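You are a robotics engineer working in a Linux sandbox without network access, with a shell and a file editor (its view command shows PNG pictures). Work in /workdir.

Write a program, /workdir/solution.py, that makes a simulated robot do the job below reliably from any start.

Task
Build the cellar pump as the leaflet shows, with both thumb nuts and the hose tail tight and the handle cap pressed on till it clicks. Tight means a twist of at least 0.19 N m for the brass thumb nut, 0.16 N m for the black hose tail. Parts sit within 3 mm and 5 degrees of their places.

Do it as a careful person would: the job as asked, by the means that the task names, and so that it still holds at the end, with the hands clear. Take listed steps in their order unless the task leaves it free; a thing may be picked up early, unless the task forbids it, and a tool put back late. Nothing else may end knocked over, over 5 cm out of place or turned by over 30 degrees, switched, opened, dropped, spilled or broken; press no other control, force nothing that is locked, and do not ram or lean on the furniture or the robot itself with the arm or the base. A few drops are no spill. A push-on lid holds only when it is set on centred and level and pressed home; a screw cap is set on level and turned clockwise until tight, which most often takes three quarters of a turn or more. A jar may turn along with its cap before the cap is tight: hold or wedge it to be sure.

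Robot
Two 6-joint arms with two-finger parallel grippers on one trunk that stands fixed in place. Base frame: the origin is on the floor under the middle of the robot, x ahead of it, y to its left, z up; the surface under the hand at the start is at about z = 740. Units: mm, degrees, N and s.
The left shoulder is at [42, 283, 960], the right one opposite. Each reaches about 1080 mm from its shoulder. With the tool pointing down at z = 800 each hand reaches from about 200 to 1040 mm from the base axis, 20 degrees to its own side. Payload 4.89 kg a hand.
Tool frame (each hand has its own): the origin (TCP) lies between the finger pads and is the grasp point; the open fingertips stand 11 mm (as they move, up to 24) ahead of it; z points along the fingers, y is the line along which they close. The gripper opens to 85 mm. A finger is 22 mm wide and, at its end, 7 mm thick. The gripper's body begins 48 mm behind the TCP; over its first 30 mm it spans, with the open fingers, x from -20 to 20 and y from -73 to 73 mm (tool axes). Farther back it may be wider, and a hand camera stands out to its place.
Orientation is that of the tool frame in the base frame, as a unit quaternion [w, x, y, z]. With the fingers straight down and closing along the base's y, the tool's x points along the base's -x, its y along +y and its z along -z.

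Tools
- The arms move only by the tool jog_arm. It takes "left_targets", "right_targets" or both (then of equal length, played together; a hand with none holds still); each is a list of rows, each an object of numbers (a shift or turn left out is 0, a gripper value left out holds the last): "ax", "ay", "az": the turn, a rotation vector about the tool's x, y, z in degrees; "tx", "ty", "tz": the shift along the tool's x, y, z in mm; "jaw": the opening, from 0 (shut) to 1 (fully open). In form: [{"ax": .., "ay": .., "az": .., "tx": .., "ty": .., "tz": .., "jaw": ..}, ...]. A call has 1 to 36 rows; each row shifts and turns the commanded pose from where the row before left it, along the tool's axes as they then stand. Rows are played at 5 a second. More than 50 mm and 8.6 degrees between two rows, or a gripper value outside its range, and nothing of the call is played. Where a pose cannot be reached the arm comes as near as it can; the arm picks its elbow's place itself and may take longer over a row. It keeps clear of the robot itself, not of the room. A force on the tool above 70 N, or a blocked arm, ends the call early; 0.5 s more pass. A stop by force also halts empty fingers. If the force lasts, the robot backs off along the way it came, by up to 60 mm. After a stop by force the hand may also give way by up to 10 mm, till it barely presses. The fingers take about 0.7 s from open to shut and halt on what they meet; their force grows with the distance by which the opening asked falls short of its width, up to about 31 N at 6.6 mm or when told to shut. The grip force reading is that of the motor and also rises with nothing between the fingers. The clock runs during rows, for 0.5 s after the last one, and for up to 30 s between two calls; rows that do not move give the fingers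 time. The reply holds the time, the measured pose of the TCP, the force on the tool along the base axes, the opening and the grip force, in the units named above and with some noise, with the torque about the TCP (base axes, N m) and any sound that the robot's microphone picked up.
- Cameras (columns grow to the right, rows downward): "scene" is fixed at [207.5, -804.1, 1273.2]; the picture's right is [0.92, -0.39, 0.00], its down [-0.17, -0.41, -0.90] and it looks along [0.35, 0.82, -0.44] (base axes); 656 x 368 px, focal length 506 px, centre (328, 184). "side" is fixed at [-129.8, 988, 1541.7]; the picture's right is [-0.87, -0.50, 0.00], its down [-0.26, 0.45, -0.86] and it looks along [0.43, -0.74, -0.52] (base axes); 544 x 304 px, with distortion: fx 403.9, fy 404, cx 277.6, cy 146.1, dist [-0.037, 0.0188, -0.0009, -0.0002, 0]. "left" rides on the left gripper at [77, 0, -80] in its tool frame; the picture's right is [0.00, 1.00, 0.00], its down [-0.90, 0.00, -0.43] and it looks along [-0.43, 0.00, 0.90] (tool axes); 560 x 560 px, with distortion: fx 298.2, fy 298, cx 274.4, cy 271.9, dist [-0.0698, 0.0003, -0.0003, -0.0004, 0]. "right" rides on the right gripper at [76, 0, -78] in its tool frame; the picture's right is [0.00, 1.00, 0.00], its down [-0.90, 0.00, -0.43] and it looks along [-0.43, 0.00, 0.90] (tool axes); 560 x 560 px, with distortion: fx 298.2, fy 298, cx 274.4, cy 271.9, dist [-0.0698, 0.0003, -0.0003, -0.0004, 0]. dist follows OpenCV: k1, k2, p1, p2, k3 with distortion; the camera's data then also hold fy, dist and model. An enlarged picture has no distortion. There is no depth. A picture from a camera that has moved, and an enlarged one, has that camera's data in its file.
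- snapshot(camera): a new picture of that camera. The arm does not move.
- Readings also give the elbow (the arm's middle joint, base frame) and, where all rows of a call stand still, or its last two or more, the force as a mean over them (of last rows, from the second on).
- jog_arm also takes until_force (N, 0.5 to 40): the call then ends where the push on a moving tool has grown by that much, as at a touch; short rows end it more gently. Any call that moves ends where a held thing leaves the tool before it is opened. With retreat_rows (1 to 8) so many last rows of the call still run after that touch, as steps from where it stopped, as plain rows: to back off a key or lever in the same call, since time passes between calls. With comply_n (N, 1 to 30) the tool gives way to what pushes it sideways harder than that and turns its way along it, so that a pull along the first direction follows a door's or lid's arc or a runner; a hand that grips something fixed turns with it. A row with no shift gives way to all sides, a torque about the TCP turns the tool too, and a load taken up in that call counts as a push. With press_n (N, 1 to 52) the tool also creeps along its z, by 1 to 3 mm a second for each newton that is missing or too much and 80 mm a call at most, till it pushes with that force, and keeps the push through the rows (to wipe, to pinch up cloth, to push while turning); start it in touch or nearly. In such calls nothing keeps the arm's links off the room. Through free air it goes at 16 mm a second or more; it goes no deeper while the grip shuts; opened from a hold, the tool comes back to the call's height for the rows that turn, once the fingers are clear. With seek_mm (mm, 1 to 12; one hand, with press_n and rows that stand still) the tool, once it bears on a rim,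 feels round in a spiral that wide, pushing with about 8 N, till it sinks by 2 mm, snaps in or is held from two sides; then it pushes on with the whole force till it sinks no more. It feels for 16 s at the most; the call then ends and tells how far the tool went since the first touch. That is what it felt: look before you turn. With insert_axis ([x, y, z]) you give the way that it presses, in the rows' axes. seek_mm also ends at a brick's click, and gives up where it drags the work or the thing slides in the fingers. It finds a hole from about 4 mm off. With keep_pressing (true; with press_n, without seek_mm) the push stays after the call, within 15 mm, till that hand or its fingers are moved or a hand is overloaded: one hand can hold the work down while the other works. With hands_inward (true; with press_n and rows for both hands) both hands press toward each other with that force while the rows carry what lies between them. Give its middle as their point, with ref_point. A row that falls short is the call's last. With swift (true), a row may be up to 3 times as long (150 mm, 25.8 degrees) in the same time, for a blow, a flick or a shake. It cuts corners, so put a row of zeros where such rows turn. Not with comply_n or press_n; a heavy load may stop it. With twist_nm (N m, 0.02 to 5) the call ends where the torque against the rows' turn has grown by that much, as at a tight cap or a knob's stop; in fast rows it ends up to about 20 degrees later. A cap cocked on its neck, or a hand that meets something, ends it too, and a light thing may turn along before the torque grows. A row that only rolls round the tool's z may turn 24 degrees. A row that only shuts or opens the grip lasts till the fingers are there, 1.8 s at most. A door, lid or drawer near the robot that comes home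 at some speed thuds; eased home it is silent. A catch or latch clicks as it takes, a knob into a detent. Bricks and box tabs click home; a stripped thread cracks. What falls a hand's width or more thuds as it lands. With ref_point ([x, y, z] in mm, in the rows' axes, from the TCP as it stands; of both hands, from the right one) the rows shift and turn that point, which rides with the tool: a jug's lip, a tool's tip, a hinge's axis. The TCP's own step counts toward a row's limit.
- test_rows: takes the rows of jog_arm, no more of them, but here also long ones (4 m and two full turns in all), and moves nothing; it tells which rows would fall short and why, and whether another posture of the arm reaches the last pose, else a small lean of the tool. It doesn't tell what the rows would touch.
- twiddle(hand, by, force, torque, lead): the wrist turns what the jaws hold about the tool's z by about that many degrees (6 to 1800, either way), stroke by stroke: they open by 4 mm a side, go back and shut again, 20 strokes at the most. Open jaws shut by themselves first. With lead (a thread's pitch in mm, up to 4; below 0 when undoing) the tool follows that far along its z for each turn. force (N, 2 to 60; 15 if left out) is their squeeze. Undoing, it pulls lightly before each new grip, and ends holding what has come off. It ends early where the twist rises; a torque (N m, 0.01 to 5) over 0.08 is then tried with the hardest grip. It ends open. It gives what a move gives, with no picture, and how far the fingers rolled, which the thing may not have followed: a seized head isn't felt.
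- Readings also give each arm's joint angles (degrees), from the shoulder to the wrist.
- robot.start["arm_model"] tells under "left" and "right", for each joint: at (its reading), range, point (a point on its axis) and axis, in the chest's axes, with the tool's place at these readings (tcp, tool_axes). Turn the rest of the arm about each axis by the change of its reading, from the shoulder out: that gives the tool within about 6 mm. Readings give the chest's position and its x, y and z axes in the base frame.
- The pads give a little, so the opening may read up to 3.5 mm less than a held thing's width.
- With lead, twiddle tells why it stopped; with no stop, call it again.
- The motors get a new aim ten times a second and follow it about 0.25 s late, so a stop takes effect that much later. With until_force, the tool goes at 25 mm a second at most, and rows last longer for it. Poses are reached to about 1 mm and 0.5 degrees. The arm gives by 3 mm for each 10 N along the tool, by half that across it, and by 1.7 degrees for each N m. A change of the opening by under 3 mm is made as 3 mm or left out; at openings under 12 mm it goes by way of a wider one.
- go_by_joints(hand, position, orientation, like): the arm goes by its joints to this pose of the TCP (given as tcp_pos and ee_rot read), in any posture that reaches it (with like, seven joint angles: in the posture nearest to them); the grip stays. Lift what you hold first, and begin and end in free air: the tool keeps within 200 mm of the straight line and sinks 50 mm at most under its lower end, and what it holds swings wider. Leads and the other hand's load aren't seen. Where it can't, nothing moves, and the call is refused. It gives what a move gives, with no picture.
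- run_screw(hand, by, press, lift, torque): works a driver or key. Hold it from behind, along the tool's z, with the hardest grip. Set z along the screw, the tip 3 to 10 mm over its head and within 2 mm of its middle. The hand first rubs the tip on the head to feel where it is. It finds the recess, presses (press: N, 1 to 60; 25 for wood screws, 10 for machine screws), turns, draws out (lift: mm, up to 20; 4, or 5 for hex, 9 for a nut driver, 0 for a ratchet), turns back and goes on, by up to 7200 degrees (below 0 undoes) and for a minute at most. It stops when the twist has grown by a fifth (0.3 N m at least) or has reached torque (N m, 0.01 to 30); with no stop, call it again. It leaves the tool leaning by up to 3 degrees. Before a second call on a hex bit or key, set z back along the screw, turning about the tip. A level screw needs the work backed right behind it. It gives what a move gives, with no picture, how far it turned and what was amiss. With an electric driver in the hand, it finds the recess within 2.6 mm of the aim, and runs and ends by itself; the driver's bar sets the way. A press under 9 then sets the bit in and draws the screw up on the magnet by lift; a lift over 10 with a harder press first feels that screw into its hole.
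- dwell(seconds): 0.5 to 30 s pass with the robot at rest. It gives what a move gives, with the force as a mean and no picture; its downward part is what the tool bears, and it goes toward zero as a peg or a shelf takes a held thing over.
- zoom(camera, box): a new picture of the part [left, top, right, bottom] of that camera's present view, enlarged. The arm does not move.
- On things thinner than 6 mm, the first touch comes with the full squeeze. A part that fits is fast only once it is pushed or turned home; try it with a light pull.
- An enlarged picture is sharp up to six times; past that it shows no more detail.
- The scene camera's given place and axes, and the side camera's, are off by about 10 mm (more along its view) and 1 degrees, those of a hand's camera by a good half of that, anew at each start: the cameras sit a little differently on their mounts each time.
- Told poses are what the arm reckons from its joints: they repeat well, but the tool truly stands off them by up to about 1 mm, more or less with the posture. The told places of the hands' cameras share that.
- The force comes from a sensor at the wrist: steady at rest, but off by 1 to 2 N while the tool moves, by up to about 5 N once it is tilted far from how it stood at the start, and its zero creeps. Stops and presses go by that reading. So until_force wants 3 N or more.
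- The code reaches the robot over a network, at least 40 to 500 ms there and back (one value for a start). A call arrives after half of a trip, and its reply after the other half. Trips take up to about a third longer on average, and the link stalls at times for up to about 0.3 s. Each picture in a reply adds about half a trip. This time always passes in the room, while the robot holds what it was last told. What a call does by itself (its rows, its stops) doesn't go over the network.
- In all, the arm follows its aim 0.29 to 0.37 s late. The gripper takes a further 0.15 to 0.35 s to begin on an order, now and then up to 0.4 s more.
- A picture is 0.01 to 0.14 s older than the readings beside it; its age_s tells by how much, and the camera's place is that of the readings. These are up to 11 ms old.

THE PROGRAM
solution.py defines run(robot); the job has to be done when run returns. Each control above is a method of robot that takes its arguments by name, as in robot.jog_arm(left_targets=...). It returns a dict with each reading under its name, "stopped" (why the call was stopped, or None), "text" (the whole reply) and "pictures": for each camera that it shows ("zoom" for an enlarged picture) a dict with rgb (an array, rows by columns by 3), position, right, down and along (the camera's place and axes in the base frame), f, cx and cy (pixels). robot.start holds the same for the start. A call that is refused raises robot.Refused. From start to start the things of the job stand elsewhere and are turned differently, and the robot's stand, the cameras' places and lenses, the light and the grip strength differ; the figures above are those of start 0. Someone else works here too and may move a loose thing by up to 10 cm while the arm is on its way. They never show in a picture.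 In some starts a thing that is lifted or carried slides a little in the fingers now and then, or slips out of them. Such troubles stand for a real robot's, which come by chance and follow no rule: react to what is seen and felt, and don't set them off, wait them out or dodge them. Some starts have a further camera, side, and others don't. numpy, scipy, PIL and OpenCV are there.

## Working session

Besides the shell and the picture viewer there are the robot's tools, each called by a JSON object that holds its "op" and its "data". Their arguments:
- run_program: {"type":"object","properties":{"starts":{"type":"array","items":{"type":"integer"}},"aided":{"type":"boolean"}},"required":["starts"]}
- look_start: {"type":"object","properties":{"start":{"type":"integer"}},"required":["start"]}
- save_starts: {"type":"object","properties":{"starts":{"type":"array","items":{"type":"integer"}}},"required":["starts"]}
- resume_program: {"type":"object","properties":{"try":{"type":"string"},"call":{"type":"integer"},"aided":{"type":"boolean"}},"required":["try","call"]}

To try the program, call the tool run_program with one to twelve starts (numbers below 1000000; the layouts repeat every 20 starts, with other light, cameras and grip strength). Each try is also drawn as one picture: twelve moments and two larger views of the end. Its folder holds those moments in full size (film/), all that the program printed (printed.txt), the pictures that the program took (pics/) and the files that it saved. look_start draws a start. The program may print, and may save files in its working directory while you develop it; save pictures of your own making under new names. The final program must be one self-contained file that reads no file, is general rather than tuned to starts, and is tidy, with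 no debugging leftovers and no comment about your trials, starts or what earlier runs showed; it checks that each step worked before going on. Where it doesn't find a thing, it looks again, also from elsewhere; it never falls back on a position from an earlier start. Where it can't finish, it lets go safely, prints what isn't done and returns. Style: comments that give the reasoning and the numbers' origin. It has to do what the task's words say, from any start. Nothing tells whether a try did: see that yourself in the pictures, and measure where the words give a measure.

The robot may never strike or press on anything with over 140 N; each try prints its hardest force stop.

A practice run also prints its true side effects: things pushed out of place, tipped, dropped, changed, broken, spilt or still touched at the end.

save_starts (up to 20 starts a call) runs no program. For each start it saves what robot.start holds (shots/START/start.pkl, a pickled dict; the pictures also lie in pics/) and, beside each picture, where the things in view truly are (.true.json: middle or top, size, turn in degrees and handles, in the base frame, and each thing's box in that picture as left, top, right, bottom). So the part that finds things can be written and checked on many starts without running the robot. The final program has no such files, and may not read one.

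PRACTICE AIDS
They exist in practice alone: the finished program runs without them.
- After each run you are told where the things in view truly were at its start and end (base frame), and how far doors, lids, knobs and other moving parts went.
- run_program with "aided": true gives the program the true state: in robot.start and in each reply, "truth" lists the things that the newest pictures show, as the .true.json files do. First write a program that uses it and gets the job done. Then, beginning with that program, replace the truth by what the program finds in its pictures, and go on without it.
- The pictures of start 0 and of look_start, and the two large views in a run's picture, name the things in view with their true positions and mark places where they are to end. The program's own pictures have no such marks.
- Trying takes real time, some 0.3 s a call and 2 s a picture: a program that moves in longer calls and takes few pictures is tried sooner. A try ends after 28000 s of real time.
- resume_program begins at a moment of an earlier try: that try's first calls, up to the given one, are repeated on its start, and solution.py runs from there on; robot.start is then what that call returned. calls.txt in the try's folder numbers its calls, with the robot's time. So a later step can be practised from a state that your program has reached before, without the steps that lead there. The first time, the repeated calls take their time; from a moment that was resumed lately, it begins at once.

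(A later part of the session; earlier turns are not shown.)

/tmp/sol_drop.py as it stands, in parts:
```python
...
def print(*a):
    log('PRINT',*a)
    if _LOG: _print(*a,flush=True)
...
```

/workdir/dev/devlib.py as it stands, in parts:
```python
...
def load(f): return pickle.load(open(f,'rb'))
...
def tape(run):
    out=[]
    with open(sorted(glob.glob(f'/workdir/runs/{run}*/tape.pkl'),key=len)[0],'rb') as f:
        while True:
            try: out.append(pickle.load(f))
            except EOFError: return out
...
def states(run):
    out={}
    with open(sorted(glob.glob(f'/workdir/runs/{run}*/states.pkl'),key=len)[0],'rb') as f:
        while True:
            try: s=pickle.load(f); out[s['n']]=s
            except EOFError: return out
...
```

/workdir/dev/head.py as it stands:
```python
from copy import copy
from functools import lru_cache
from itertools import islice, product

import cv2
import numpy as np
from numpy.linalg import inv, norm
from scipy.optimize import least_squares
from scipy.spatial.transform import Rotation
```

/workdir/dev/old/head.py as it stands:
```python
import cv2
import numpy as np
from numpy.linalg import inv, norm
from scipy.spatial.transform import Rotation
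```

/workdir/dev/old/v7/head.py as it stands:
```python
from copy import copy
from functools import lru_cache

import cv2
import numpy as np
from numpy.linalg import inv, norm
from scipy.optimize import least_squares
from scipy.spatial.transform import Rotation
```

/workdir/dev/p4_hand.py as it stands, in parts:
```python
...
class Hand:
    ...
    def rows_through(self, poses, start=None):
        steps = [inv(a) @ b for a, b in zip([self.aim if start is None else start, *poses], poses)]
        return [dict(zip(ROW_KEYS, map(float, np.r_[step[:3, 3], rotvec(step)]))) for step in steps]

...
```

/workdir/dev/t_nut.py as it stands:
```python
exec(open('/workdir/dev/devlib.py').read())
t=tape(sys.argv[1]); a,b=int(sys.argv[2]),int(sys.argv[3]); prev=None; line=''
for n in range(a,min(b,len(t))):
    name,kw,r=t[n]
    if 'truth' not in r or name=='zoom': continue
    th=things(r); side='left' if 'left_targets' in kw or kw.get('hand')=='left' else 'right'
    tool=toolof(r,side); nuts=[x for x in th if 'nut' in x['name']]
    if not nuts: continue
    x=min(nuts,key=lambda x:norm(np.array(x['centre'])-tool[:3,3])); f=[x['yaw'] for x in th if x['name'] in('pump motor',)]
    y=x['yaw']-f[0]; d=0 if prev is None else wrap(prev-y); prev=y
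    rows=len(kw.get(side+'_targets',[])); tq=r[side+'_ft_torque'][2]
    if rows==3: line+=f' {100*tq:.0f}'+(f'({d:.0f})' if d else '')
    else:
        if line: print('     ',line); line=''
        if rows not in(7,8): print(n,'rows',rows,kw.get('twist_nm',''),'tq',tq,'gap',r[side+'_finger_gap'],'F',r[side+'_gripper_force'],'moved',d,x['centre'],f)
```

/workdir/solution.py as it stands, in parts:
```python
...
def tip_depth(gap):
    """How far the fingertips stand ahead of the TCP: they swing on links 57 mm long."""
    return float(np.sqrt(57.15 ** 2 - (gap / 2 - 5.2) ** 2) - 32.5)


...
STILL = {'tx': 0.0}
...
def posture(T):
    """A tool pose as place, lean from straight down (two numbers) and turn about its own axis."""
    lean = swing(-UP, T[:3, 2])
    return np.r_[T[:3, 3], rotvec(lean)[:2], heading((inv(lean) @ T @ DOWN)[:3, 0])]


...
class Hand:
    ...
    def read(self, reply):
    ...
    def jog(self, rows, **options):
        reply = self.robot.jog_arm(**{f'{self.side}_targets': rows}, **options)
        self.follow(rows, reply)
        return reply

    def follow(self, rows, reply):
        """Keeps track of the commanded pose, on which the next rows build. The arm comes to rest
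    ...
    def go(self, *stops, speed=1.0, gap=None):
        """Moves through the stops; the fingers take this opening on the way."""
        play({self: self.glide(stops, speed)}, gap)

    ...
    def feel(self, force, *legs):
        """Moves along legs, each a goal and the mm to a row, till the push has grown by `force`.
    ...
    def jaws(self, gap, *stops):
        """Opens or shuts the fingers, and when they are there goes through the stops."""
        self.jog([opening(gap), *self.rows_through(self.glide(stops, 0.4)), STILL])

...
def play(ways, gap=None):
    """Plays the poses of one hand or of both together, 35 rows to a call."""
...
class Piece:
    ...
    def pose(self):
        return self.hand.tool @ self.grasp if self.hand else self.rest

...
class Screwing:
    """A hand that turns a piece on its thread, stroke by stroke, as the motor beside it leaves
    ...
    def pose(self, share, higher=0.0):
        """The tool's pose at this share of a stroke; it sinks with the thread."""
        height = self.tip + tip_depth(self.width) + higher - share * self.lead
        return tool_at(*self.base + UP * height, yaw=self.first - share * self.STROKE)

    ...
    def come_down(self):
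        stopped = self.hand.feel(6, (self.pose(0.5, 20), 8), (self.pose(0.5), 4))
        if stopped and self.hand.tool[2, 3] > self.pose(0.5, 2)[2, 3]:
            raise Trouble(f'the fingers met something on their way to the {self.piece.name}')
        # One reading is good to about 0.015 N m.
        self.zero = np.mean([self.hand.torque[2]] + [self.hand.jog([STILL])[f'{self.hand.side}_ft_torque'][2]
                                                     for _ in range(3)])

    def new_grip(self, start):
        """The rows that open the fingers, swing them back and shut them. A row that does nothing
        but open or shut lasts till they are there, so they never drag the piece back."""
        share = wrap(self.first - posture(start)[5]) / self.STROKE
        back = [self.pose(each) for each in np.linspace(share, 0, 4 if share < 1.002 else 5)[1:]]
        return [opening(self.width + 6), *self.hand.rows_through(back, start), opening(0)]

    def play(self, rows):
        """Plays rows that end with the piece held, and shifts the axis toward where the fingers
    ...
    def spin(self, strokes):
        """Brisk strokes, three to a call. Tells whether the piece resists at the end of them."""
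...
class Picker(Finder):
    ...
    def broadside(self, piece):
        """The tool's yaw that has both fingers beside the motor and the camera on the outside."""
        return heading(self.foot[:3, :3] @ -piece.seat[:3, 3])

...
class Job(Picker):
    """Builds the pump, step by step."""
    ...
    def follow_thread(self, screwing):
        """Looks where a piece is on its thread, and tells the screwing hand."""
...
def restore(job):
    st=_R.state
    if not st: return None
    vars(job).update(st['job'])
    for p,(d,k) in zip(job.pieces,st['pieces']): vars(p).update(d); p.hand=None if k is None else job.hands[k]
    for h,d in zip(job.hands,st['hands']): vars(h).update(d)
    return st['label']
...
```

```bash
cd /workdir; python3 dev/t_nut.py 023_start30 188 268 | cut -c1-150; echo; python3 dev/t_nut.py 023_start32 252 284 | cut -c1-150; echo; python3 dev/t_nut.py 023_start36 198 240 | cut -c1-150; echo;  python3 dev/t_nut.py 023_start39 850 1480 | cut -c1-150 | grep -v "rows 1 " | head -70
```

```text
188 rows 25  tq 0.0 gap 25.2 F 34.8 moved 0 [611.0, -60.0, 824.0] [-89.0]
189 rows 25  tq -0.02 gap 26.0 F 34.9 moved -132.0 [611.0, -60.0, 824.0] [-89.0]
191 rows 9  tq 0.03 gap 25.2 F 34.5 moved 75.0 [611.0, -60.0, 824.0] [-89.0]
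193 rows 25  tq -0.02 gap 26.0 F 34.9 moved -131.0 [611.0, -60.0, 823.0] [-89.0]
194 rows 25  tq 0.01 gap 25.6 F 34.5 moved -165.0 [611.0, -60.0, 822.0] [-89.0]
195 rows 25  tq 0.01 gap 25.6 F 34.5 moved 1.0 [611.0, -60.0, 822.0] [-89.0]
196 rows 25  tq 0.02 gap 25.6 F 34.5 moved 2.0 [611.0, -60.0, 822.0] [-89.0]
       22(1) 16 9 2 -1 15 23(1) 21(1) 16 10
208 rows 25  tq 0.13 gap 26.0 F 34.9 moved 2.0 [610.0, -60.0, 822.0] [-89.0]
       24(1) 20(1) 24 15(1) 3(-1) -5 11 23 23(1) 18(1)
220 rows 25  tq 0.18 gap 26.0 F 34.9 moved 1.0 [610.0, -60.0, 822.0] [-90.0]
       9 22(1) 20(1) 21 12(1) 9 3 5 18 21(1)
232 rows 25  tq 0.25 gap 25.6 F 35.2 moved 2.0 [610.0, -60.0, 822.0] [-90.0]
233 rows 14  tq -0.03 gap 33.6 F 0.1 moved 0.0 [610.0, -60.0, 822.0] [-90.0]
235 rows 20  tq 0.0 gap 36.4 F 0.1 moved -125.0 [610.0, 72.0, 823.0] [-90.0]
237 rows 9  tq 0.01 gap 36.4 F 0.0 moved 0.0 [610.0, 72.0, 823.0] [-90.0]
238 rows 1  tq 0.01 gap 36.4 F 0.0 moved 0.0 [610.0, 72.0, 823.0] [-90.0]
239 rows 1  tq 0.01 gap 36.4 F 0.0 moved 0.0 [610.0, 72.0, 823.0] [-90.0]
240 rows 1  tq 0.02 gap 36.4 F 0.1 moved 0.0 [610.0, 72.0, 823.0] [-90.0]
241 rows 25  tq 0.09 gap 25.6 F 35.2 moved 79.0 [610.0, 72.0, 823.0] [-90.0]
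       19(1) 18(1) 15 9 -2 14 25(1) 22(1) 21 15
253 rows 25  tq 0.15 gap 26.0 F 34.7 moved 2.0 [610.0, 72.0, 823.0] [-90.0]
       21(1) 22 21(1) 16 12 5 9 20(1) 26 24(1)
265 rows 25  tq 0.24 gap 26.0 F 34.6 moved 1.0 [610.0, 72.0, 823.0] [-90.0]
266 rows 14  tq -0.02 gap 33.6 F 0.0 moved 1.0 [610.0, 72.0, 823.0] [-90.0]

252 rows 25  tq 0.05 gap 25.5 F 43.7 moved 0 [709.0, -111.0, 824.0] [-90.0]
253 rows 25  tq 0.04 gap 26.0 F 43.6 moved -137.0 [709.0, -111.0, 824.0] [-90.0]
255 rows 9  tq 0.01 gap 25.2 F 43.6 moved 77.0 [709.0, -111.0, 824.0] [-90.0]
257 rows 25  tq 0.01 gap 25.2 F 43.7 moved -146.0 [709.0, -111.0, 823.0] [-90.0]
258 rows 25  tq 0.1 gap 26.0 F 43.2 moved -134.0 [709.0, -111.0, 822.0] [-90.0]
       16(3) 12(4) 18(4) 13(4) 14(5) 15(4) 17(4) 18(4) 17(4) 22(4)
270 rows 25  tq 0.31 gap 26.0 F 43.8 moved 25.0 [709.0, -111.0, 822.0] [-90.0]
271 rows 14  tq 0.01 gap 33.5 F 0.0 moved 0.0 [709.0, -111.0, 822.0] [-90.0]
273 rows 20  tq 0.04 gap 36.8 F 0.1 moved -36.0 [710.0, 21.0, 823.0] [-90.0]
275 rows 10  tq 0.03 gap 36.8 F 0.0 moved 0.0 [710.0, 21.0, 823.0] [-90.0]
276 rows 1  tq 0.04 gap 36.8 F 0.0 moved 0.0 [710.0, 21.0, 823.0] [-90.0]
277 rows 1  tq 0.03 gap 36.8 F 0.0 moved 0.0 [710.0, 21.0, 823.0] [-90.0]
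278 rows 1  tq 0.04 gap 36.8 F 0.0 moved 0.0 [710.0, 21.0, 823.0] [-90.0]
279 rows 9  tq 0.15 gap 25.2 F 44.0 moved 74.0 [710.0, 21.0, 823.0] [-91.0]
281 rows 25  tq 0.35 gap 25.2 F 43.5 moved 89.0 [710.0, 21.0, 823.0] [-91.0]
282 rows 14  tq 0.01 gap 34.5 F 0.0 moved 0.0 [710.0, 21.0, 823.0] [-91.0]

198 rows 25  tq 0.05 gap 25.2 F 37.9 moved 0 [709.0, -111.0, 825.0] [90.0]
199 rows 25  tq 0.03 gap 26.0 F 37.9 moved -138.0 [709.0, -111.0, 825.0] [90.0]
200 rows 25  tq 0.03 gap 25.5 F 37.8 moved -136.0 [709.0, -111.0, 824.0] [90.0]
202 rows 25  tq 0.04 gap 25.2 F 38.0 moved -144.0 [709.0, -111.0, 823.0] [90.0]
203 rows 25  tq 0.07 gap 26.0 F 37.3 moved -134.0 [709.0, -111.0, 823.0] [90.0]
204 rows 25  tq 0.21 gap 26.0 F 38.3 moved 118.0 [709.0, -111.0, 822.0] [90.0]
       18(1) 16(3) 22(1) 21(1) 19 15 5 17(1) 17(1) 22(1)
216 rows 25  tq 0.4 gap 25.5 F 37.7 moved 2.0 [709.0, -111.0, 822.0] [90.0]
217 rows 14  tq 0.0 gap 33.5 F 0.0 moved 1.0 [709.0, -111.0, 822.0] [90.0]
219 rows 20  tq 0.05 gap 36.4 F 0.1 moved -88.0 [710.0, 21.0, 824.0] [90.0]
221 rows 9  tq 0.02 gap 36.4 F 0.1 moved 0.0 [710.0, 21.0, 824.0] [90.0]
222 rows 1  tq 0.02 gap 36.4 F 0.0 moved 0.0 [710.0, 21.0, 824.0] [90.0]
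223 rows 1  tq 0.01 gap 36.4 F 0.1 moved 0.0 [710.0, 21.0, 824.0] [90.0]
224 rows 1  tq 0.01 gap 36.4 F 0.0 moved 0.0 [710.0, 21.0, 824.0] [90.0]
225 rows 25  tq 0.16 gap 25.5 F 37.5 moved 162.0 [710.0, 21.0, 824.0] [90.0]
       22(1) 19(2) 20(1) 14 8(1) 2 16 23(2) 20 17(2)
237 rows 25  tq 0.36 gap 25.5 F 37.9 moved 4.0 [710.0, 21.0, 823.0] [89.0]
238 rows 14  tq 0.01 gap 33.5 F 0.1 moved 0.0 [710.0, 21.0, 823.0] [89.0]

851 rows 17  tq 0.07 gap 25.2 F 21.0 moved 25.0 [713.0, 71.0, 824.0] [88.0]
853 rows 25  tq 0.09 gap 25.2 F 21.2 moved 4.0 [713.0, 71.0, 824.0] [88.0]
       5 5 -1 6(1) 10(1) 10(1) 8(1) 11(1) 5 2
865 rows 25  tq -0.02 gap 25.6 F 21.0 moved 2.0 [713.0, 71.0, 824.0] [88.0]
866 rows 25  tq 0.09 gap 26.0 F 20.8 moved 3.0 [713.0, 71.0, 824.0] [88.0]
       12(2) 9(1) 10 4(1) 4 -7 10 9(1) 10(1) 10(1)
878 rows 25  tq 0.07 gap 26.0 F 21.1 moved 3.0 [713.0, 71.0, 824.0] [88.0]
       -3 9 12(2) 8(1) 13 8 2 2 9(1) 10(1)
890 rows 25  tq 0.07 gap 25.2 F 20.9 moved 2.0 [713.0, 71.0, 824.0] [88.0]
       1 1 8 14(1) 10(1) 9(1) 3 -1 -5 -4
902 rows 25  tq -0.07 gap 25.2 F 20.3 moved 1.0 [713.0, 71.0, 824.0] [88.0]
       2 -6 -9 5 11(1) 10(1) 4 2 -1(1) -3
914 rows 25  tq 0.0 gap 25.6 F 20.9 moved 1.0 [713.0, 72.0, 824.0] [88.0]
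       11(1) 8 4 -1 2(1) 12 13(2) 11 12 5
926 rows 25  tq 0.0 gap 26.0 F 20.7 moved 3.0 [713.0, 72.0, 824.0] [88.0]
       15(1) 7(1) 11 7(1) -7 0 4 12(1) 10(1) 10
938 rows 25  tq 0.11 gap 26.0 F 21.1 moved 3.0 [713.0, 72.0, 824.0] [88.0]
       0 11(1) 11(1) 10(1) 7 4(1) 3 -7 5 12(1)
950 rows 25  tq 0.08 gap 25.6 F 20.8 moved 1.0 [713.0, 72.0, 824.0] [88.0]
       4 -6 8 10(2) 8 10(1) 5 3 1 5
962 rows 25  tq 0.06 gap 25.2 F 20.3 moved 2.0 [713.0, 72.0, 824.0] [88.0]
       5 2 -6 8(1) 7(1) 12(1) 9 4 0 1
974 rows 25  tq -0.06 gap 25.6 F 21.1 moved 1.0 [713.0, 72.0, 824.0] [88.0]
       9(1) 6 4 -6 8 12(1) 14 10 1 4
986 rows 25  tq -0.02 gap 25.6 F 20.7 moved 2.0 [713.0, 72.0, 824.0] [88.0]
       8(1) 9 5 1 -8 11(1) 13 10(1) 9 8
998 rows 25  tq 0.06 gap 26.0 F 20.9 moved 2.0 [713.0, 72.0, 824.0] [88.0]
       13(1) 10 9 8 2 -2 9(1) 11 13(1) 11
       -2
1013 rows 10  tq -0.04 gap 34.0 F 0.1 moved 0.0 [713.0, 72.0, 824.0] [88.0]
1017 rows 25  tq 0.11 gap 26.0 F 20.5 moved 3.0 [713.0, 72.0, 824.0] [88.0]
       12(1) 12 9(1) 12 8 5 -4 12 13(1) 12
1029 rows 25  tq 0.09 gap 25.6 F 20.9 moved 1.0 [713.0, 72.0, 824.0] [88.0]
       -7 8 18(1) 13 11 6 3 -6 10 14(1)
1041 rows 25  tq 0.14 gap 25.6 F 20.7 moved 0.0 [713.0, 72.0, 824.0] [88.0]
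       1 7 15(1) 13 10 10(1) 4 -2 8 17
1053 rows 25  tq 0.1 gap 25.2 F 20.7 moved 1.0 [713.0, 72.0, 824.0] [88.0]
       5 -5 7 16(1) 13 9 4 3 -4 9(1)
1065 rows 25  tq 0.1 gap 25.2 F 20.4 moved 0.0 [713.0, 72.0, 824.0] [88.0]
       6(1) -4 1 11 16(1) 13 7 4 3 -5
1077 rows 25  tq 0.02 gap 25.2 F 20.8 moved 1.0 [713.0, 72.0, 824.0] [88.0]
       6 -2 1 4 15(1) 10(1) 10 8(1) 4 -3
1089 rows 25  tq 0.0 gap 25.6 F 21.0 moved 2.0 [713.0, 72.0, 824.0] [88.0]
       13 5 0(1) -1 5 7 13(1) 11 7(1) 5
1101 rows 25  tq -0.07 gap 26.0 F 21.2 moved 2.0 [713.0, 72.0, 824.0] [88.0]
       11(1) 11 7(1) 6 -2 -10 7 14(1) 10(1) 7
1113 rows 25  tq 0.09 gap 26.0 F 21.1 moved 2.0 [713.0, 72.0, 824.0] [88.0]
       11 17 9(1) 5 2 -4 -6 10(1) 11 11(1)
1125 rows 25  tq 0.09 gap 25.6 F 20.8 moved 1.0 [713.0, 72.0, 824.0] [88.0]
       -9 8(1) 14 11(1) 8 0 1 -9 6 14(1)
1137 rows 25  tq 0.16 gap 25.2 F 21.5 moved 2.0 [713.0, 72.0, 823.0] [88.0]
       0 -8 6 7(1) 6 5 4(1) -1 -9 4
1149 rows 25  tq 0.04 gap 25.2 F 20.9 moved 1.0 [713.0, 72.0, 823.0] [88.0]
       -6 -8 -7 10 12(1) 11 0(1) -2 -9 -8
1161 rows 25  tq -0.05 gap 25.2 F 20.9 moved 1.0 [713.0, 72.0, 823.0] [88.0]
       5 0 -8 5 13(1) 10 2(1) 6 -7 -4
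1173 rows 25  tq 0.04 gap 25.6 F 20.7 moved 2.0 [713.0, 72.0, 823.0] [88.0]
       4 3 -2 -5 1 11(1) 13(1) 8 0 -2
       -3
1188 rows 10  tq -0.03 gap 34.0 F 0.0 moved 0.0 [714.0, 72.0, 823.0] [88.0]
1192 rows 25  tq -0.01 gap 26.0 F 20.8 moved 2.0 [713.0, 72.0, 823.0] [88.0]
1193 rows 25  tq -0.03 gap 26.0 F 20.4 moved 2.0 [713.0, 72.0, 823.0] [88.0]
1195 rows 25  tq 0.03 gap 26.0 F 21.0 moved 1.0 [714.0, 72.0, 823.0] [88.0]
1196 rows 25  tq 0.02 gap 26.0 F 20.4 moved 2.0 [714.0, 72.0, 823.0] [88.0]
1197 rows 25  tq 0.04 gap 26.0 F 21.2 moved 1.0 [714.0, 72.0, 823.0] [88.0]
       6 12(1) 8 2 2 1 -10 10(1) 9(1) 8
1209 rows 25  tq 0.1 gap 25.6 F 20.6 moved 2.0 [714.0, 72.0, 823.0] [88.0]
       -6 8 11(1) 8 7 -1 -1 -10 6(1) 8
1221 rows 25  tq 0.14 gap 25.6 F 20.7 moved 1.0 [714.0, 72.0, 823.0] [88.0]
       -4 -2 10 13(1) 8(1) 7 -1 -2 -6 10
```

```bash
cd /workdir; python3 - <<'EOF'
import glob,pickle,re,os
out={}
for f in sorted(glob.glob('runs/*/tape.pkl')):
    s=int(f.split('start')[1].split('/')[0]); m={'left':[],'right':[]}
    with open(f,'rb') as fh:
        while True:
            try: n,kw,r=pickle.load(fh)
            except Exception: break
            for side in m:
                if r.get(side+'_gripper_force',0)>12: m[side].append(r[side+'_gripper_force'])
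    import numpy as np
    if m['left'] or m['right']: print(f.split('/')[1],{k:(round(float(np.median(v)),1),max(v)) for k,v in m.items() if v})
EOF
```

```text
007_start4 {'left': (24.7, 25.4), 'right': (23.6, 25.3)}
008_start4 {'left': (24.7, 25.2), 'right': (24.7, 25.2)}
009_start4 {'left': (24.6, 25.2), 'right': (24.4, 25.5)}
011_start4 {'left': (24.7, 25.3), 'right': (24.4, 25.2)}
012_start4 {'left': (24.8, 25.6)}
013_start4 {'left': (24.9, 25.6)}
014_start4 {'left': (24.8, 25.8), 'right': (24.8, 25.6)}
016_start0 {'left': (24.8, 25.0), 'right': (24.4, 25.2)}
016_start10 {'left': (22.7, 23.4), 'right': (19.0, 23.3)}
016_start19 {'left': (20.1, 20.5), 'right': (17.0, 21.4)}
016_start3 {'left': (25.8, 26.6), 'right': (21.0, 26.3)}
017_start0 {'left': (30.7, 31.2), 'right': (30.1, 31.6)}
017_start10 {'left': (22.7, 23.6), 'right': (22.7, 23.7)}
017_start19 {'left': (20.9, 21.1), 'right': (20.7, 21.7)}
017_start3 {'left': (25.8, 26.1), 'right': (21.0, 21.8)}
018_start1 {'left': (36.5, 37.0), 'right': (29.8, 37.0)}
018_start11 {'left': (24.7, 25.2), 'right': (20.5, 25.2)}
018_start13 {'left': (35.7, 36.4), 'right': (29.1, 34.5)}
018_start16 {'left': (33.5, 34.1), 'right': (27.7, 33.9)}
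018_start19 {'left': (20.7, 21.3), 'right': (17.3, 21.3)}
018_start2 {'left': (21.7, 22.4), 'right': (17.3, 22.0)}
018_start3 {'left': (25.7, 26.4), 'right': (21.1, 26.2)}
018_start5 {'left': (35.6, 36.1), 'right': (29.9, 34.6)}
019_start1 {'left': (36.5, 37.4)}
019_start11 {'left': (24.6, 25.2)}
019_start16 {'left': (33.5, 34.3)}
019_start2 {'left': (21.6, 22.3)}
020_start1 {'left': (36.6, 37.2)}
020_start13 {'left': (35.6, 36.4)}
020_start16 {'left': (33.4, 34.0)}
020_start3 {'left': (25.6, 26.2)}
021_start24 {'left': (34.7, 35.2), 'right': (34.8, 35.9)}
021_start26 {'left': (34.5, 35.2), 'right': (32.6, 35.7)}
021_start27 {'left': (43.5, 44.4), 'right': (43.7, 44.5)}
021_start28 {'left': (37.7, 38.2), 'right': (37.7, 38.5)}
022_start6 {'left': (36.5, 37.4), 'right': (36.5, 37.5)}
022_start7 {'left': (44.5, 45.4), 'right': (44.1, 45.1)}
022_start8 {'left': (35.5, 36.2), 'right': (35.4, 36.9)}
022_start9 {'left': (21.6, 22.4), 'right': (21.3, 22.3)}
023_start30 {'left': (34.7, 35.6), 'right': (34.5, 35.5)}
023_start32 {'left': (43.6, 44.4), 'right': (43.6, 44.4)}
023_start36 {'left': (37.6, 38.2), 'right': (37.7, 38.6)}
023_start39 {'left': (20.8, 21.7), 'right': (20.6, 21.4)}
```

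```bash
cd /workdir; grep -l twiddle runs/*/calls.txt; ls dev/old; cat dev/old/y_drop.py | head -40; sed -n 236,246p runs/023_start39/calls.txt | cut -c1-200
```

```text
head.py
p1_geom.py
p3_vision.py
p6_job_v1.py
v2
v3
v4
v5
v6
v7
y_drop.py
y_nuts.py
y_seal_cycles.py
# DEV: every piece is let fall once on its way; no screwing
class Job(Job):
    def __init__(s, robot):
        super().__init__(robot); s.armed = None; s.dropped = set(); s.broken = False
        s.rng = np.random.default_rng(int(abs(robot.start['left_tcp_pos'][0]) * 1000 + int(robot.start['pictures']['left']['rgb'].sum()) % 1000))
    def screw_on(s, piece, tight): pass
    def move(s, hand, goal, gap=None):
        piece = s.held(hand)
        if piece is None or piece in s.dropped:
            return super().move(hand, goal, gap)
        s.dropped.add(piece)
        stops = s.way(hand, goal)
        poses = hand.glide(stops, 0.6); k = min(int(s.rng.integers(2, 9)), len(poses) - 1)
        rows = hand.rows_through(poses[:k + 3]); rows[k] = {**rows[k], **opening(hand.gap + 14 + piece.size - piece.width)}
        hand.jog(rows + [STILL] * 2, swift=True); log('DROP', piece.name, 'row', k, 'of', len(poses), place(inv(s.foot) @ piece.pose, piece.part.middle))
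        hand.jaws(SEAL_SQUEEZE if piece.part is SEAL else 0)
        raise Trouble('DROPPED')
    def put_on(s, piece, careful):
        if not s.broken: return super().put_on(piece, careful)
        if piece not in s.dropped: s.travel(piece.hand, shift(z=piece.entry + HOVER) @ s.mounting_pose(piece.hand, piece, piece.grasp)[1]) if s.along(piece) else None
        if not s.along(piece): s.hand_over(piece)
        s.put_down(piece)
    def build(s):
        s.find_foot()
        for hand in s.hands: s.calibrate(hand)
        for piece in s.pieces:
            try: s.step(piece)
            except Trouble as e:
                print('FAILED', piece.name, e); s.broken |= piece in s.pieces[:6]
                if piece.hand: piece.hand.jaws(85); piece.lose()
            checkpoint(s, s.pieces.index(piece))
ATTEMPTS = 5
236 567.5 s jog_arm
237 575.6 s jog_arm
238 575.6 s zoom
239 579.8 s jog_arm
240 579.8 s zoom
241 583.7 s jog_arm
242 583.7 s zoom
243 592.2 s jog_arm
244 600.1 s jog_arm
245 603.0 s jog_arm
246 604.4 s jog_arm
```

```bash
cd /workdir
cat > dev/y_nutx.py <<'EOF'
# DEV: nut torque experiments
def nutyaw(r, hand):
    th = r['truth']; th = th['things'] if isinstance(th, dict) else th
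    nuts = [x for x in th if 'nut' in x['name']]
    x = min(nuts, key=lambda x: norm(np.array(x['centre']) - hand.tool[:3, 3]))
    f = [x['yaw'] for x in th if x['name'] == 'pump foot']
    return x['yaw'], f, x['centre'][2]
def run(robot):
    job = Job(robot); restore(job)
    piece = job.steps[7]; hand = job.hands[1]
    s = Screwing(hand, piece, job.broadside(piece)); s.base[:2] = hand.aim[:2, 3]; s.felt = True; job.follow_thread(s); s.zero = 0.0
    def note(*a):
        r = robot.last
        print(*a, 'yaw', round(posture(hand.tool)[5], 1), 'nut', nutyaw(r, hand), 'tq', hand.torque[2], 'F', hand.force, 'gap', hand.gap, 'z', hand.tool[2, 3], r['stopped'])
    for k in range(3):
        s.spin(3); note('brisk')
    for rate, count, calls in ((2, 17, 2), (1, 17, 2), (0.5, 35, 2)):
        s.play(s.new_grip(hand.aim) + [STILL]); note('grip')
        for c in range(calls):
            hand.jog([{'az': float(rate)}] * count); note('slow', rate)
    s.play(s.new_grip(hand.aim) + [STILL]); note('grip')
    for level in (0.15, 0.2, 0.25):
        hand.jog([{'az': 3.0}] * 11, twist_nm=level); note('twist_nm', level)
        s.play(s.new_grip(hand.aim) + [STILL]); note('grip')
    # press on its top
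    top = lambda share, higher: s.pose(share, 16 - s.tip + higher + tip_depth(17) - tip_depth(s.width))
    for k in range(2):
        hand.jaws(s.width + 6, top(0.1, 4)); hand.jaws(17)
        hand.feel(4, (top(0.1, -3), 1.0)); note('touch')
        hand.jog([STILL] * 3, press_n=50, keep_pressing=True); note('press')
        for rate in (2, 4):
            hand.jog([{'az': float(rate)}] * 8, press_n=50, keep_pressing=True); note('top', rate)
        hand.go(top(0.5, 8), speed=0.3); note('up')
    hand.jaws(s.width + 8); s.come_down(); s.play(s.new_grip(hand.aim) + [STILL]); note('grip')
    try:
        r = robot.twiddle(hand='left', by=40, force=60, torque=0.3, lead=1.0); hand.follow([], r); note('twiddle'); print(r['text'][-600:])
    except robot.Refused as e: print(e)
EOF
python3 - <<'EOF'
exec(open('/workdir/dev/devlib.py').read())
st=states('023_start39')[242]; pickle.dump(st,open('/workdir/runs/023_start39/ck_x.pkl','wb'))
EOF
cp solution.py dev/old/solution_run023.py; python3 dev/build.py resume 023_start39 x
```

```text
resume at 023_start39 call 242
2109 lines
```

{"op": "resume_program", "data": {"try": "023_start39", "call": 242, "aided": true}}

```text
start 39: the program crashed; ended at 701 s after 34 calls; force stops 0; side effects: none; picture: runs/024_start39/film.png
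truly, at the start (base frame, mm): slotted strainer ring middle [598.0, 178.0, 762.0], turned -59.0 degrees; yellow pump casing middle [727.0, 362.0, 773.0], turned -129.0 degrees; white ceramic shaft middle [645.0, -145.0, 785.0], turned -90.0 degrees; red impeller middle [730.0, -155.0, 773.0], turned -90.0 degrees; blue sealing ring middle [843.0, 155.0, 765.0], turned -90.0 degrees; pump motor middle [786.0, -311.0, 796.0], turned 57.0 degrees; green valve poppet middle [546.0, -195.0, 754.0], turned 65.0 degrees; brass thumb nut middle [803.0, 5.0, 760.0], turned 9.0 degrees; brass thumb nut middle [824.0, -191.0, 760.0], turned 156.0 degrees; black hose tail middle [573.0, -305.0, 761.0], turned 68.0 degrees; yellow handle cap middle [828.0, -118.0, 774.0], turned -173.0 degrees; pump foot middle [710.0, 5.0, 791.0], turned -90.0 degrees; pump work board middle [750.0, 5.0, 759.0], turned -90.0 degrees
truly, at the end (base frame, mm): slotted strainer ring middle [710.0, 5.0, 772.0], turned -28.0 degrees; yellow pump casing middle [687.0, 5.0, 804.0], turned -90.0 degrees; white ceramic shaft middle [711.0, 5.0, 799.0], turned -102.0 degrees; red impeller middle [711.0, 5.0, 807.0], turned 140.0 degrees; blue sealing ring middle [711.0, 5.0, 805.0], turned 178.0 degrees; pump motor middle [711.0, 5.0, 853.0], turned 90.0 degrees; green valve poppet middle [546.0, -195.0, 754.0], turned 65.0 degrees; brass thumb nut middle [710.0, -61.0, 823.0], turned 145.0 degrees; brass thumb nut middle [711.0, 71.0, 824.0], turned 95.0 degrees; black hose tail middle [573.0, -304.0, 761.0], turned 62.0 degrees; yellow handle cap middle [828.0, -118.0, 774.0], turned -173.0 degrees; pump foot middle [710.0, 5.0, 791.0], turned -90.0 degrees; pump work board middle [750.0, 5.0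, 759.0], turned -90.0 degrees; pump leaflet middle [1025.0, -15.0, 873.0], turned -89.0 degrees
z 844.2 stopped in row 11 (left hand): the torque grew by the amount asked; the commanded pose is now the measured one
grip yaw 129.1 nut (148.0, [-90.0], 823.0) tq 0.09 F [ 0.7 -0.6 -0.3] gap 25.6 z 843.5 None
twist_nm 0.25 yaw 96.2 nut (147.0, [-90.0], 823.0) tq 0.19 F [ 0.3 -0.9 -0.2] gap 25.6 z 843.4 None
grip yaw 128.9 nut (147.0, [-90.0], 823.0) tq 0.05 F [-0.1 -0.6  0. ] gap 25.2 z 843.5 None
touch yaw 120.8 nut (147.0, [-90.0], 823.0) tq 0.0 F [ 0.1 -0.2 -0.1] gap 16.4 z 855.1 stopped in row 8 (left hand): the force on the tool changed by as much as was asked; the commanded pose now lies on the row's line, as far along as the tool got
press yaw 120.8 nut (147.0, [-90.0], 822.0) tq 0.02 F [-6.2  4.1 33.5] gap 18.0 z 855.1 None
top 2 yaw 105.5 nut (146.0, [-90.0], 822.0) tq 0.35 F [-5.1 -1.9 49.7] gap 18.8 z 854.8 None
top 4 yaw 73.0 nut (146.0, [-90.0], 823.0) tq -0.01 F [ 0.7 -1.7  0.4] gap 13.2 z 855.3 stopped in row 8 (left hand): the held thing left the tool; the commanded pose is now the measured one
up yaw 89.9 nut (146.0, [-90.0], 823.0) tq 0.0 F [ 0.2 -0.7 -0.9] gap 16.8 z 861.1 None
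touch yaw 121.2 nut (146.0, [-90.0], 823.0) tq 0.01 F [ 0.4 -0.2  0.7] gap 17.2 z 855.1 stopped in row 9 (left hand): the force on the tool changed by as much as was asked; the commanded pose now lies on the row's line, as far along as the tool got
press yaw 121.2 nut (146.0, [-90.0], 822.0) tq 0.02 F [-5.8  3.9 32.9] gap 18.4 z 854.7 None
top 2 yaw 105.9 nut (146.0, [-90.0], 822.0) tq 0.36 F [-4.8 -3.7 49.9] gap 19.6 z 854.8 None
top 4 yaw 73.2 nut (145.0, [-90.0], 822.0) tq 0.14 F [-18.2  -9.8  53. ] gap 15.2 z 855.1 None
sim 701 cpu 1 calls 276
Traceback (most recent call last):
  File "solution.py", line 2107, in run
    try: _run(_R)
         ~~~~^^^^
  File "solution.py", line 2019, in run
    hand.go(top(0.5, 8), speed=0.3); note('up')
    ~~~~~~~^^^^^^^^^^^^^^^^^^^^^^^^
  File "solution.py", line 805, in go
    play({self: self.glide(stops, speed)}, gap)
    ~~~~^^^^^^^^^^^^^^^^^^^^^^^^^^^^^^^^^^^^^^^
  File "solution.py", line 878, in play
    raise Trouble(f"an arm was stopped: {reply['stopped']}")
<run_path>.Trouble: an arm was stopped: stopped in row 5 (left hand): the held thing left the tool; the commanded pose is now the measured one
```

```bash
cd /workdir; cat runs/024_start39/log.txt | cut -c1-230 | grep -v "^#[0-9]* [0-9]*s *\(measure\|survey\)"
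```

```text
#243 0s   sits thumb nut 0.62 [ 0.08  0.02 -0.15] [ 0.24 -0.39 -0.  ]
#244 593s   spun [709.9 -60.9 844. ] [0.3 0.  2.7] 0.02 26.0
#244 593s PRINT brisk yaw 51.6 nut (-101.0, [-90.0], 823.0) tq 0.02 F [0.3 0.  2.7] gap 26.0 z 844.0 None
#245 601s   spun [709.8 -60.8 842.9] [ 0.2 -0.4  0. ] 0.14 25.6
#245 601s PRINT brisk yaw 51.7 nut (163.0, [-90.0], 823.0) tq 0.14 F [ 0.2 -0.4  0. ] gap 25.6 z 842.9 None
#246 609s   spun [709.7 -60.7 843.8] [ 0.   0.5 -0.3] 0.14 25.6
#246 609s PRINT brisk yaw 52.0 nut (162.0, [-90.0], 823.0) tq 0.14 F [ 0.   0.5 -0.3] gap 25.6 z 843.8 None
#247 613s PRINT grip yaw 128.6 nut (161.0, [-90.0], 823.0) tq 0.04 F [-0.4 -0.5  0. ] gap 26.0 z 843.8 None
#248 617s PRINT slow 2 yaw 94.8 nut (159.0, [-90.0], 823.0) tq 0.11 F [-0.3 -0.6 -0.7] gap 26.0 z 843.7 None
#249 621s PRINT slow 2 yaw 60.9 nut (158.0, [-90.0], 823.0) tq 0.07 F [-0.2 -0.3 -0.9] gap 25.6 z 843.7 None
#250 624s PRINT grip yaw 128.6 nut (158.0, [-90.0], 823.0) tq 0.05 F [ 0.4  0.7 -0.5] gap 26.0 z 843.8 None
#251 628s PRINT slow 1 yaw 111.6 nut (157.0, [-90.0], 823.0) tq 0.14 F [-0.1 -0.4 -0.6] gap 25.2 z 843.8 None
#252 632s PRINT slow 1 yaw 94.5 nut (154.0, [-90.0], 823.0) tq 0.14 F [-0.2  0.  -0.7] gap 26.0 z 843.8 None
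#253 635s PRINT grip yaw 128.6 nut (154.0, [-90.0], 823.0) tq 0.02 F [ 0.6 -0.2 -0.2] gap 26.0 z 844.0 None
#254 642s PRINT slow 0.5 yaw 111.2 nut (154.0, [-90.0], 823.0) tq 0.06 F [ 0.2 -0.3 -0.8] gap 25.2 z 844.0 None
#255 650s PRINT slow 0.5 yaw 93.9 nut (149.0, [-90.0], 823.0) tq 0.12 F [ 0.  -0.8 -0.1] gap 26.0 z 843.9 None
#256 653s PRINT grip yaw 128.4 nut (149.0, [-90.0], 823.0) tq 0.08 F [-1.9 -1.3 -0.3] gap 25.6 z 843.0 None
#257 656s        ~ jog_arm stopped in row 11 (left hand): the torque grew by the amount asked; the commanded pose is now the measured one
#257 656s PRINT twist_nm 0.15 yaw 101.9 nut (149.0, [-90.0], 823.0) tq -0.1 F [-0.9  0.2 -0.5] gap 25.2 z 842.9 stopped in row 11 (left hand): the torque grew by the amount asked; the commanded pose is now the measured one
#258 659s PRINT grip yaw 128.8 nut (149.0, [-90.0], 823.0) tq 0.08 F [-0.3 -0.7 -0.6] gap 25.6 z 844.3 None
#259 662s        ~ jog_arm stopped in row 11 (left hand): the torque grew by the amount asked; the commanded pose is now the measured one
#259 662s PRINT twist_nm 0.2 yaw 100.3 nut (148.0, [-90.0], 823.0) tq -0.05 F [-0.2 -0.3  0. ] gap 25.2 z 844.2 stopped in row 11 (left hand): the torque grew by the amount asked; the commanded pose is now the measured one
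#260 665s PRINT grip yaw 129.1 nut (148.0, [-90.0], 823.0) tq 0.09 F [ 0.7 -0.6 -0.3] gap 25.6 z 843.5 None
#261 668s PRINT twist_nm 0.25 yaw 96.2 nut (147.0, [-90.0], 823.0) tq 0.19 F [ 0.3 -0.9 -0.2] gap 25.6 z 843.4 None
#262 671s PRINT grip yaw 128.9 nut (147.0, [-90.0], 823.0) tq 0.05 F [-0.1 -0.6  0. ] gap 25.2 z 843.5 None
#265 676s PRINT touch yaw 120.8 nut (147.0, [-90.0], 823.0) tq 0.0 F [ 0.1 -0.2 -0.1] gap 16.4 z 855.1 stopped in row 8 (left hand): the force on the tool changed by as much as was asked; the commanded pose now lies on the row's l
#266 678s PRINT press yaw 120.8 nut (147.0, [-90.0], 822.0) tq 0.02 F [-6.2  4.1 33.5] gap 18.0 z 855.1 None
#267 680s PRINT top 2 yaw 105.5 nut (146.0, [-90.0], 822.0) tq 0.35 F [-5.1 -1.9 49.7] gap 18.8 z 854.8 None
#268 683s        ~ jog_arm stopped in row 8 (left hand): the held thing left the tool; the commanded pose is now the measured one
#268 683s PRINT top 4 yaw 73.0 nut (146.0, [-90.0], 823.0) tq -0.01 F [ 0.7 -1.7  0.4] gap 13.2 z 855.3 stopped in row 8 (left hand): the held thing left the tool; the commanded pose is now the measured one
#269 685s PRINT up yaw 89.9 nut (146.0, [-90.0], 823.0) tq 0.0 F [ 0.2 -0.7 -0.9] gap 16.8 z 861.1 None
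#272 692s PRINT touch yaw 121.2 nut (146.0, [-90.0], 823.0) tq 0.01 F [ 0.4 -0.2  0.7] gap 17.2 z 855.1 stopped in row 9 (left hand): the force on the tool changed by as much as was asked; the commanded pose now lies on the row's 
#273 694s PRINT press yaw 121.2 nut (146.0, [-90.0], 822.0) tq 0.02 F [-5.8  3.9 32.9] gap 18.4 z 854.7 None
#274 696s PRINT top 2 yaw 105.9 nut (146.0, [-90.0], 822.0) tq 0.36 F [-4.8 -3.7 49.9] gap 19.6 z 854.8 None
#275 699s PRINT top 4 yaw 73.2 nut (145.0, [-90.0], 822.0) tq 0.14 F [-18.2  -9.8  53. ] gap 15.2 z 855.1 None
#276 701s        ~ jog_arm stopped in row 5 (left hand): the held thing left the tool; the commanded pose is now the measured one
#276 701s PRINT sim 701 cpu 1 calls 276
```

```bash
cd /workdir; python3 - <<'EOF'
s=open('dev/y_nutx.py').read()
i=s.index("    for k in range(3):")
s=s[:i]+'''    def attempt(f):
        try: f()
        except (Trouble, robot.Refused) as e: print('TROUBLE', e)
    for k in range(2):
        s.spin(3); note('brisk')
    def push():
        s.play(s.new_grip(hand.aim) + [STILL]); s.play(hand.rows_through([s.pose(k / 6) for k in (1, 2, 3)])); note('mid')
        for k in range(5):
            hand.jog([{'tz': 1.5}, STILL]); note('push')
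        hand.jaws(s.width + 6, s.pose(0.5))
    attempt(push)
    def saw(higher, first, steps):
        hand.jaws(s.width + 6, s.pose(first, higher)); hand.jaws(0); note('saw grip', higher)
        for k in range(steps):
            hand.jog([{'az': 2.0}]); note('saw')
    attempt(lambda: saw(0, 0.3, 16))
    def deep():
        hand.jaws(s.width + 6, s.pose(0.5)); hand.feel(5, (s.pose(0.5, -4.5), 1.5)); note('deep')
        saw(-4.5, 0.3, 16)
        hand.jaws(s.width + 6, s.pose(0.5))
    attempt(deep)
    def twiddle(by, torque):
        hand.jaws(s.width + 6, s.pose(0.5)); note('before')
        r = robot.twiddle(hand='left', by=by, force=60, torque=torque, lead=1.0); hand.read(r); hand.aim = hand.tool; note('twiddle', by, torque)
    attempt(lambda: twiddle(30, 0.19))
    attempt(lambda: twiddle(30, 0.3))
'''
open('dev/y_nutx.py','w').write(s)
EOF
python3 dev/build.py resume 023_start39 x
```

```text
resume at 023_start39 call 242
2112 lines
```

{"op": "resume_program", "data": {"try": "023_start39", "call": 242, "aided": true}}

```text
start 39: the program ran to its end; ended at 681 s after 54 calls; force stops 0; side effects: none; picture: runs/025_start39/film.png
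truly, at the start (base frame, mm): slotted strainer ring middle [598.0, 178.0, 762.0], turned -59.0 degrees; yellow pump casing middle [727.0, 362.0, 773.0], turned -129.0 degrees; white ceramic shaft middle [645.0, -145.0, 785.0], turned -90.0 degrees; red impeller middle [730.0, -155.0, 773.0], turned -90.0 degrees; blue sealing ring middle [843.0, 155.0, 765.0], turned -90.0 degrees; pump motor middle [786.0, -311.0, 796.0], turned 57.0 degrees; green valve poppet middle [546.0, -195.0, 754.0], turned 65.0 degrees; brass thumb nut middle [803.0, 5.0, 760.0], turned 9.0 degrees; brass thumb nut middle [824.0, -191.0, 760.0], turned 156.0 degrees; black hose tail middle [573.0, -305.0, 761.0], turned 68.0 degrees; yellow handle cap middle [828.0, -118.0, 774.0], turned -173.0 degrees; pump foot middle [710.0, 5.0, 791.0], turned -90.0 degrees; pump work board middle [750.0, 5.0, 759.0], turned -90.0 degrees
truly, at the end (base frame, mm): slotted strainer ring middle [710.0, 5.0, 772.0], turned -28.0 degrees; yellow pump casing middle [686.0, 5.0, 804.0], turned -90.0 degrees; pump motor middle [710.0, 5.0, 853.0], turned 90.0 degrees; green valve poppet middle [546.0, -195.0, 754.0], turned 65.0 degrees; brass thumb nut middle [710.0, -61.0, 823.0], turned 151.0 degrees; brass thumb nut middle [710.0, 71.0, 824.0], turned 94.0 degrees; black hose tail middle [573.0, -304.0, 761.0], turned 62.0 degrees; yellow handle cap middle [828.0, -118.0, 774.0], turned -173.0 degrees; pump foot middle [710.0, 5.0, 791.0], turned -90.0 degrees; pump work board middle [750.0, 5.0, 759.0], turned -90.0 degrees; pump leaflet middle [1025.0, -15.0, 873.0], turned -89.0 degrees
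tq 0.22 F [-0.7 -0.2 -0.1] gap 25.2 z 842.3 None
saw yaw 79.9 nut (159.0, [-90.0], 823.0) tq 0.24 F [-0.2 -0.2 -0.6] gap 25.6 z 842.3 None
saw yaw 78.0 nut (158.0, [-90.0], 823.0) tq 0.2 F [ 0.2 -0.5 -0.7] gap 25.6 z 842.3 None
saw yaw 75.9 nut (157.0, [-90.0], 823.0) tq 0.21 F [ 0.1 -0.2 -0.8] gap 25.6 z 842.3 None
saw yaw 73.9 nut (156.0, [-90.0], 823.0) tq 0.18 F [ 0.4 -0.5 -0.6] gap 25.6 z 842.3 None
deep yaw 90.0 nut (156.0, [-90.0], 823.0) tq 0.01 F [ 0.1  0.  -0.4] gap 32.0 z 838.9 None
saw grip -4.5 yaw 105.4 nut (156.0, [-90.0], 823.0) tq 0.01 F [-0.9 -0.8 -0.7] gap 25.6 z 839.2 None
saw yaw 103.6 nut (156.0, [-90.0], 823.0) tq 0.19 F [-0.1 -0.1 -0.5] gap 25.6 z 839.2 None
saw yaw 101.9 nut (155.0, [-90.0], 823.0) tq 0.18 F [-0.1 -0.4 -0.3] gap 25.6 z 839.2 None
saw yaw 99.9 nut (155.0, [-90.0], 823.0) tq 0.17 F [-0.1 -0.5 -0.6] gap 25.6 z 839.2 None
saw yaw 97.6 nut (154.0, [-90.0], 823.0) tq 0.18 F [ 0.2 -0.5 -0.5] gap 26.0 z 839.2 None
saw yaw 95.8 nut (154.0, [-90.0], 823.0) tq 0.16 F [ 0.2 -0.1 -0.7] gap 26.0 z 839.2 None
saw yaw 93.6 nut (154.0, [-90.0], 823.0) tq 0.14 F [ 0.1 -0.2 -0.8] gap 26.0 z 839.2 None
saw yaw 91.7 nut (154.0, [-90.0], 823.0) tq 0.1 F [ 0.1 -0.3 -0.7] gap 26.0 z 839.1 None
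saw yaw 89.5 nut (154.0, [-90.0], 823.0) tq 0.1 F [ 0.  -0.3 -0.5] gap 25.6 z 839.1 None
saw yaw 87.6 nut (154.0, [-90.0], 823.0) tq 0.09 F [ 0.1 -0.8 -0.9] gap 25.6 z 839.1 None
saw yaw 85.5 nut (154.0, [-90.0], 823.0) tq 0.08 F [-0.2 -0.4 -0.6] gap 25.6 z 839.1 None
saw yaw 83.4 nut (154.0, [-90.0], 823.0) tq 0.03 F [-0.1 -0.3 -0.7] gap 25.6 z 839.1 None
saw yaw 81.5 nut (154.0, [-90.0], 823.0) tq 0.1 F [ 0.  -0.6 -0.6] gap 25.2 z 839.1 None
saw yaw 79.7 nut (154.0, [-90.0], 823.0) tq 0.16 F [-0.1 -0.2 -0.7] gap 25.2 z 839.1 None
saw yaw 78.0 nut (153.0, [-90.0], 823.0) tq 0.16 F [-0.2 -0.5 -0.5] gap 24.8 z 839.1 None
saw yaw 75.7 nut (153.0, [-90.0], 823.0) tq 0.22 F [-0.5 -0.7 -0.2] gap 25.2 z 839.1 None
saw yaw 74.0 nut (152.0, [-90.0], 823.0) tq 0.2 F [ 0.1 -0.3 -0.4] gap 25.2 z 839.1 None
before yaw 89.6 nut (152.0, [-90.0], 823.0) tq -0.01 F [ 0.1 -0.1 -0.8] gap 31.2 z 843.5 None
twiddle 30 0.19 yaw 75.8 nut (152.0, [-90.0], 823.0) tq -0.01 F [ 0.2 -0.4 -1. ] gap 39.6 z 843.8 the twist at the wrist rose to the torque asked for
before yaw 90.3 nut (152.0, [-90.0], 823.0) tq 0.0 F [-0.1 -0.6 -0.8] gap 31.6 z 844.0 None
twiddle 30 0.3 yaw 60.4 nut (151.0, [-90.0], 823.0) tq -0.02 F [ 0.3 -0.2 -0.9] gap 39.2 z 844.0 None
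sim 681 cpu 1 calls 296
```

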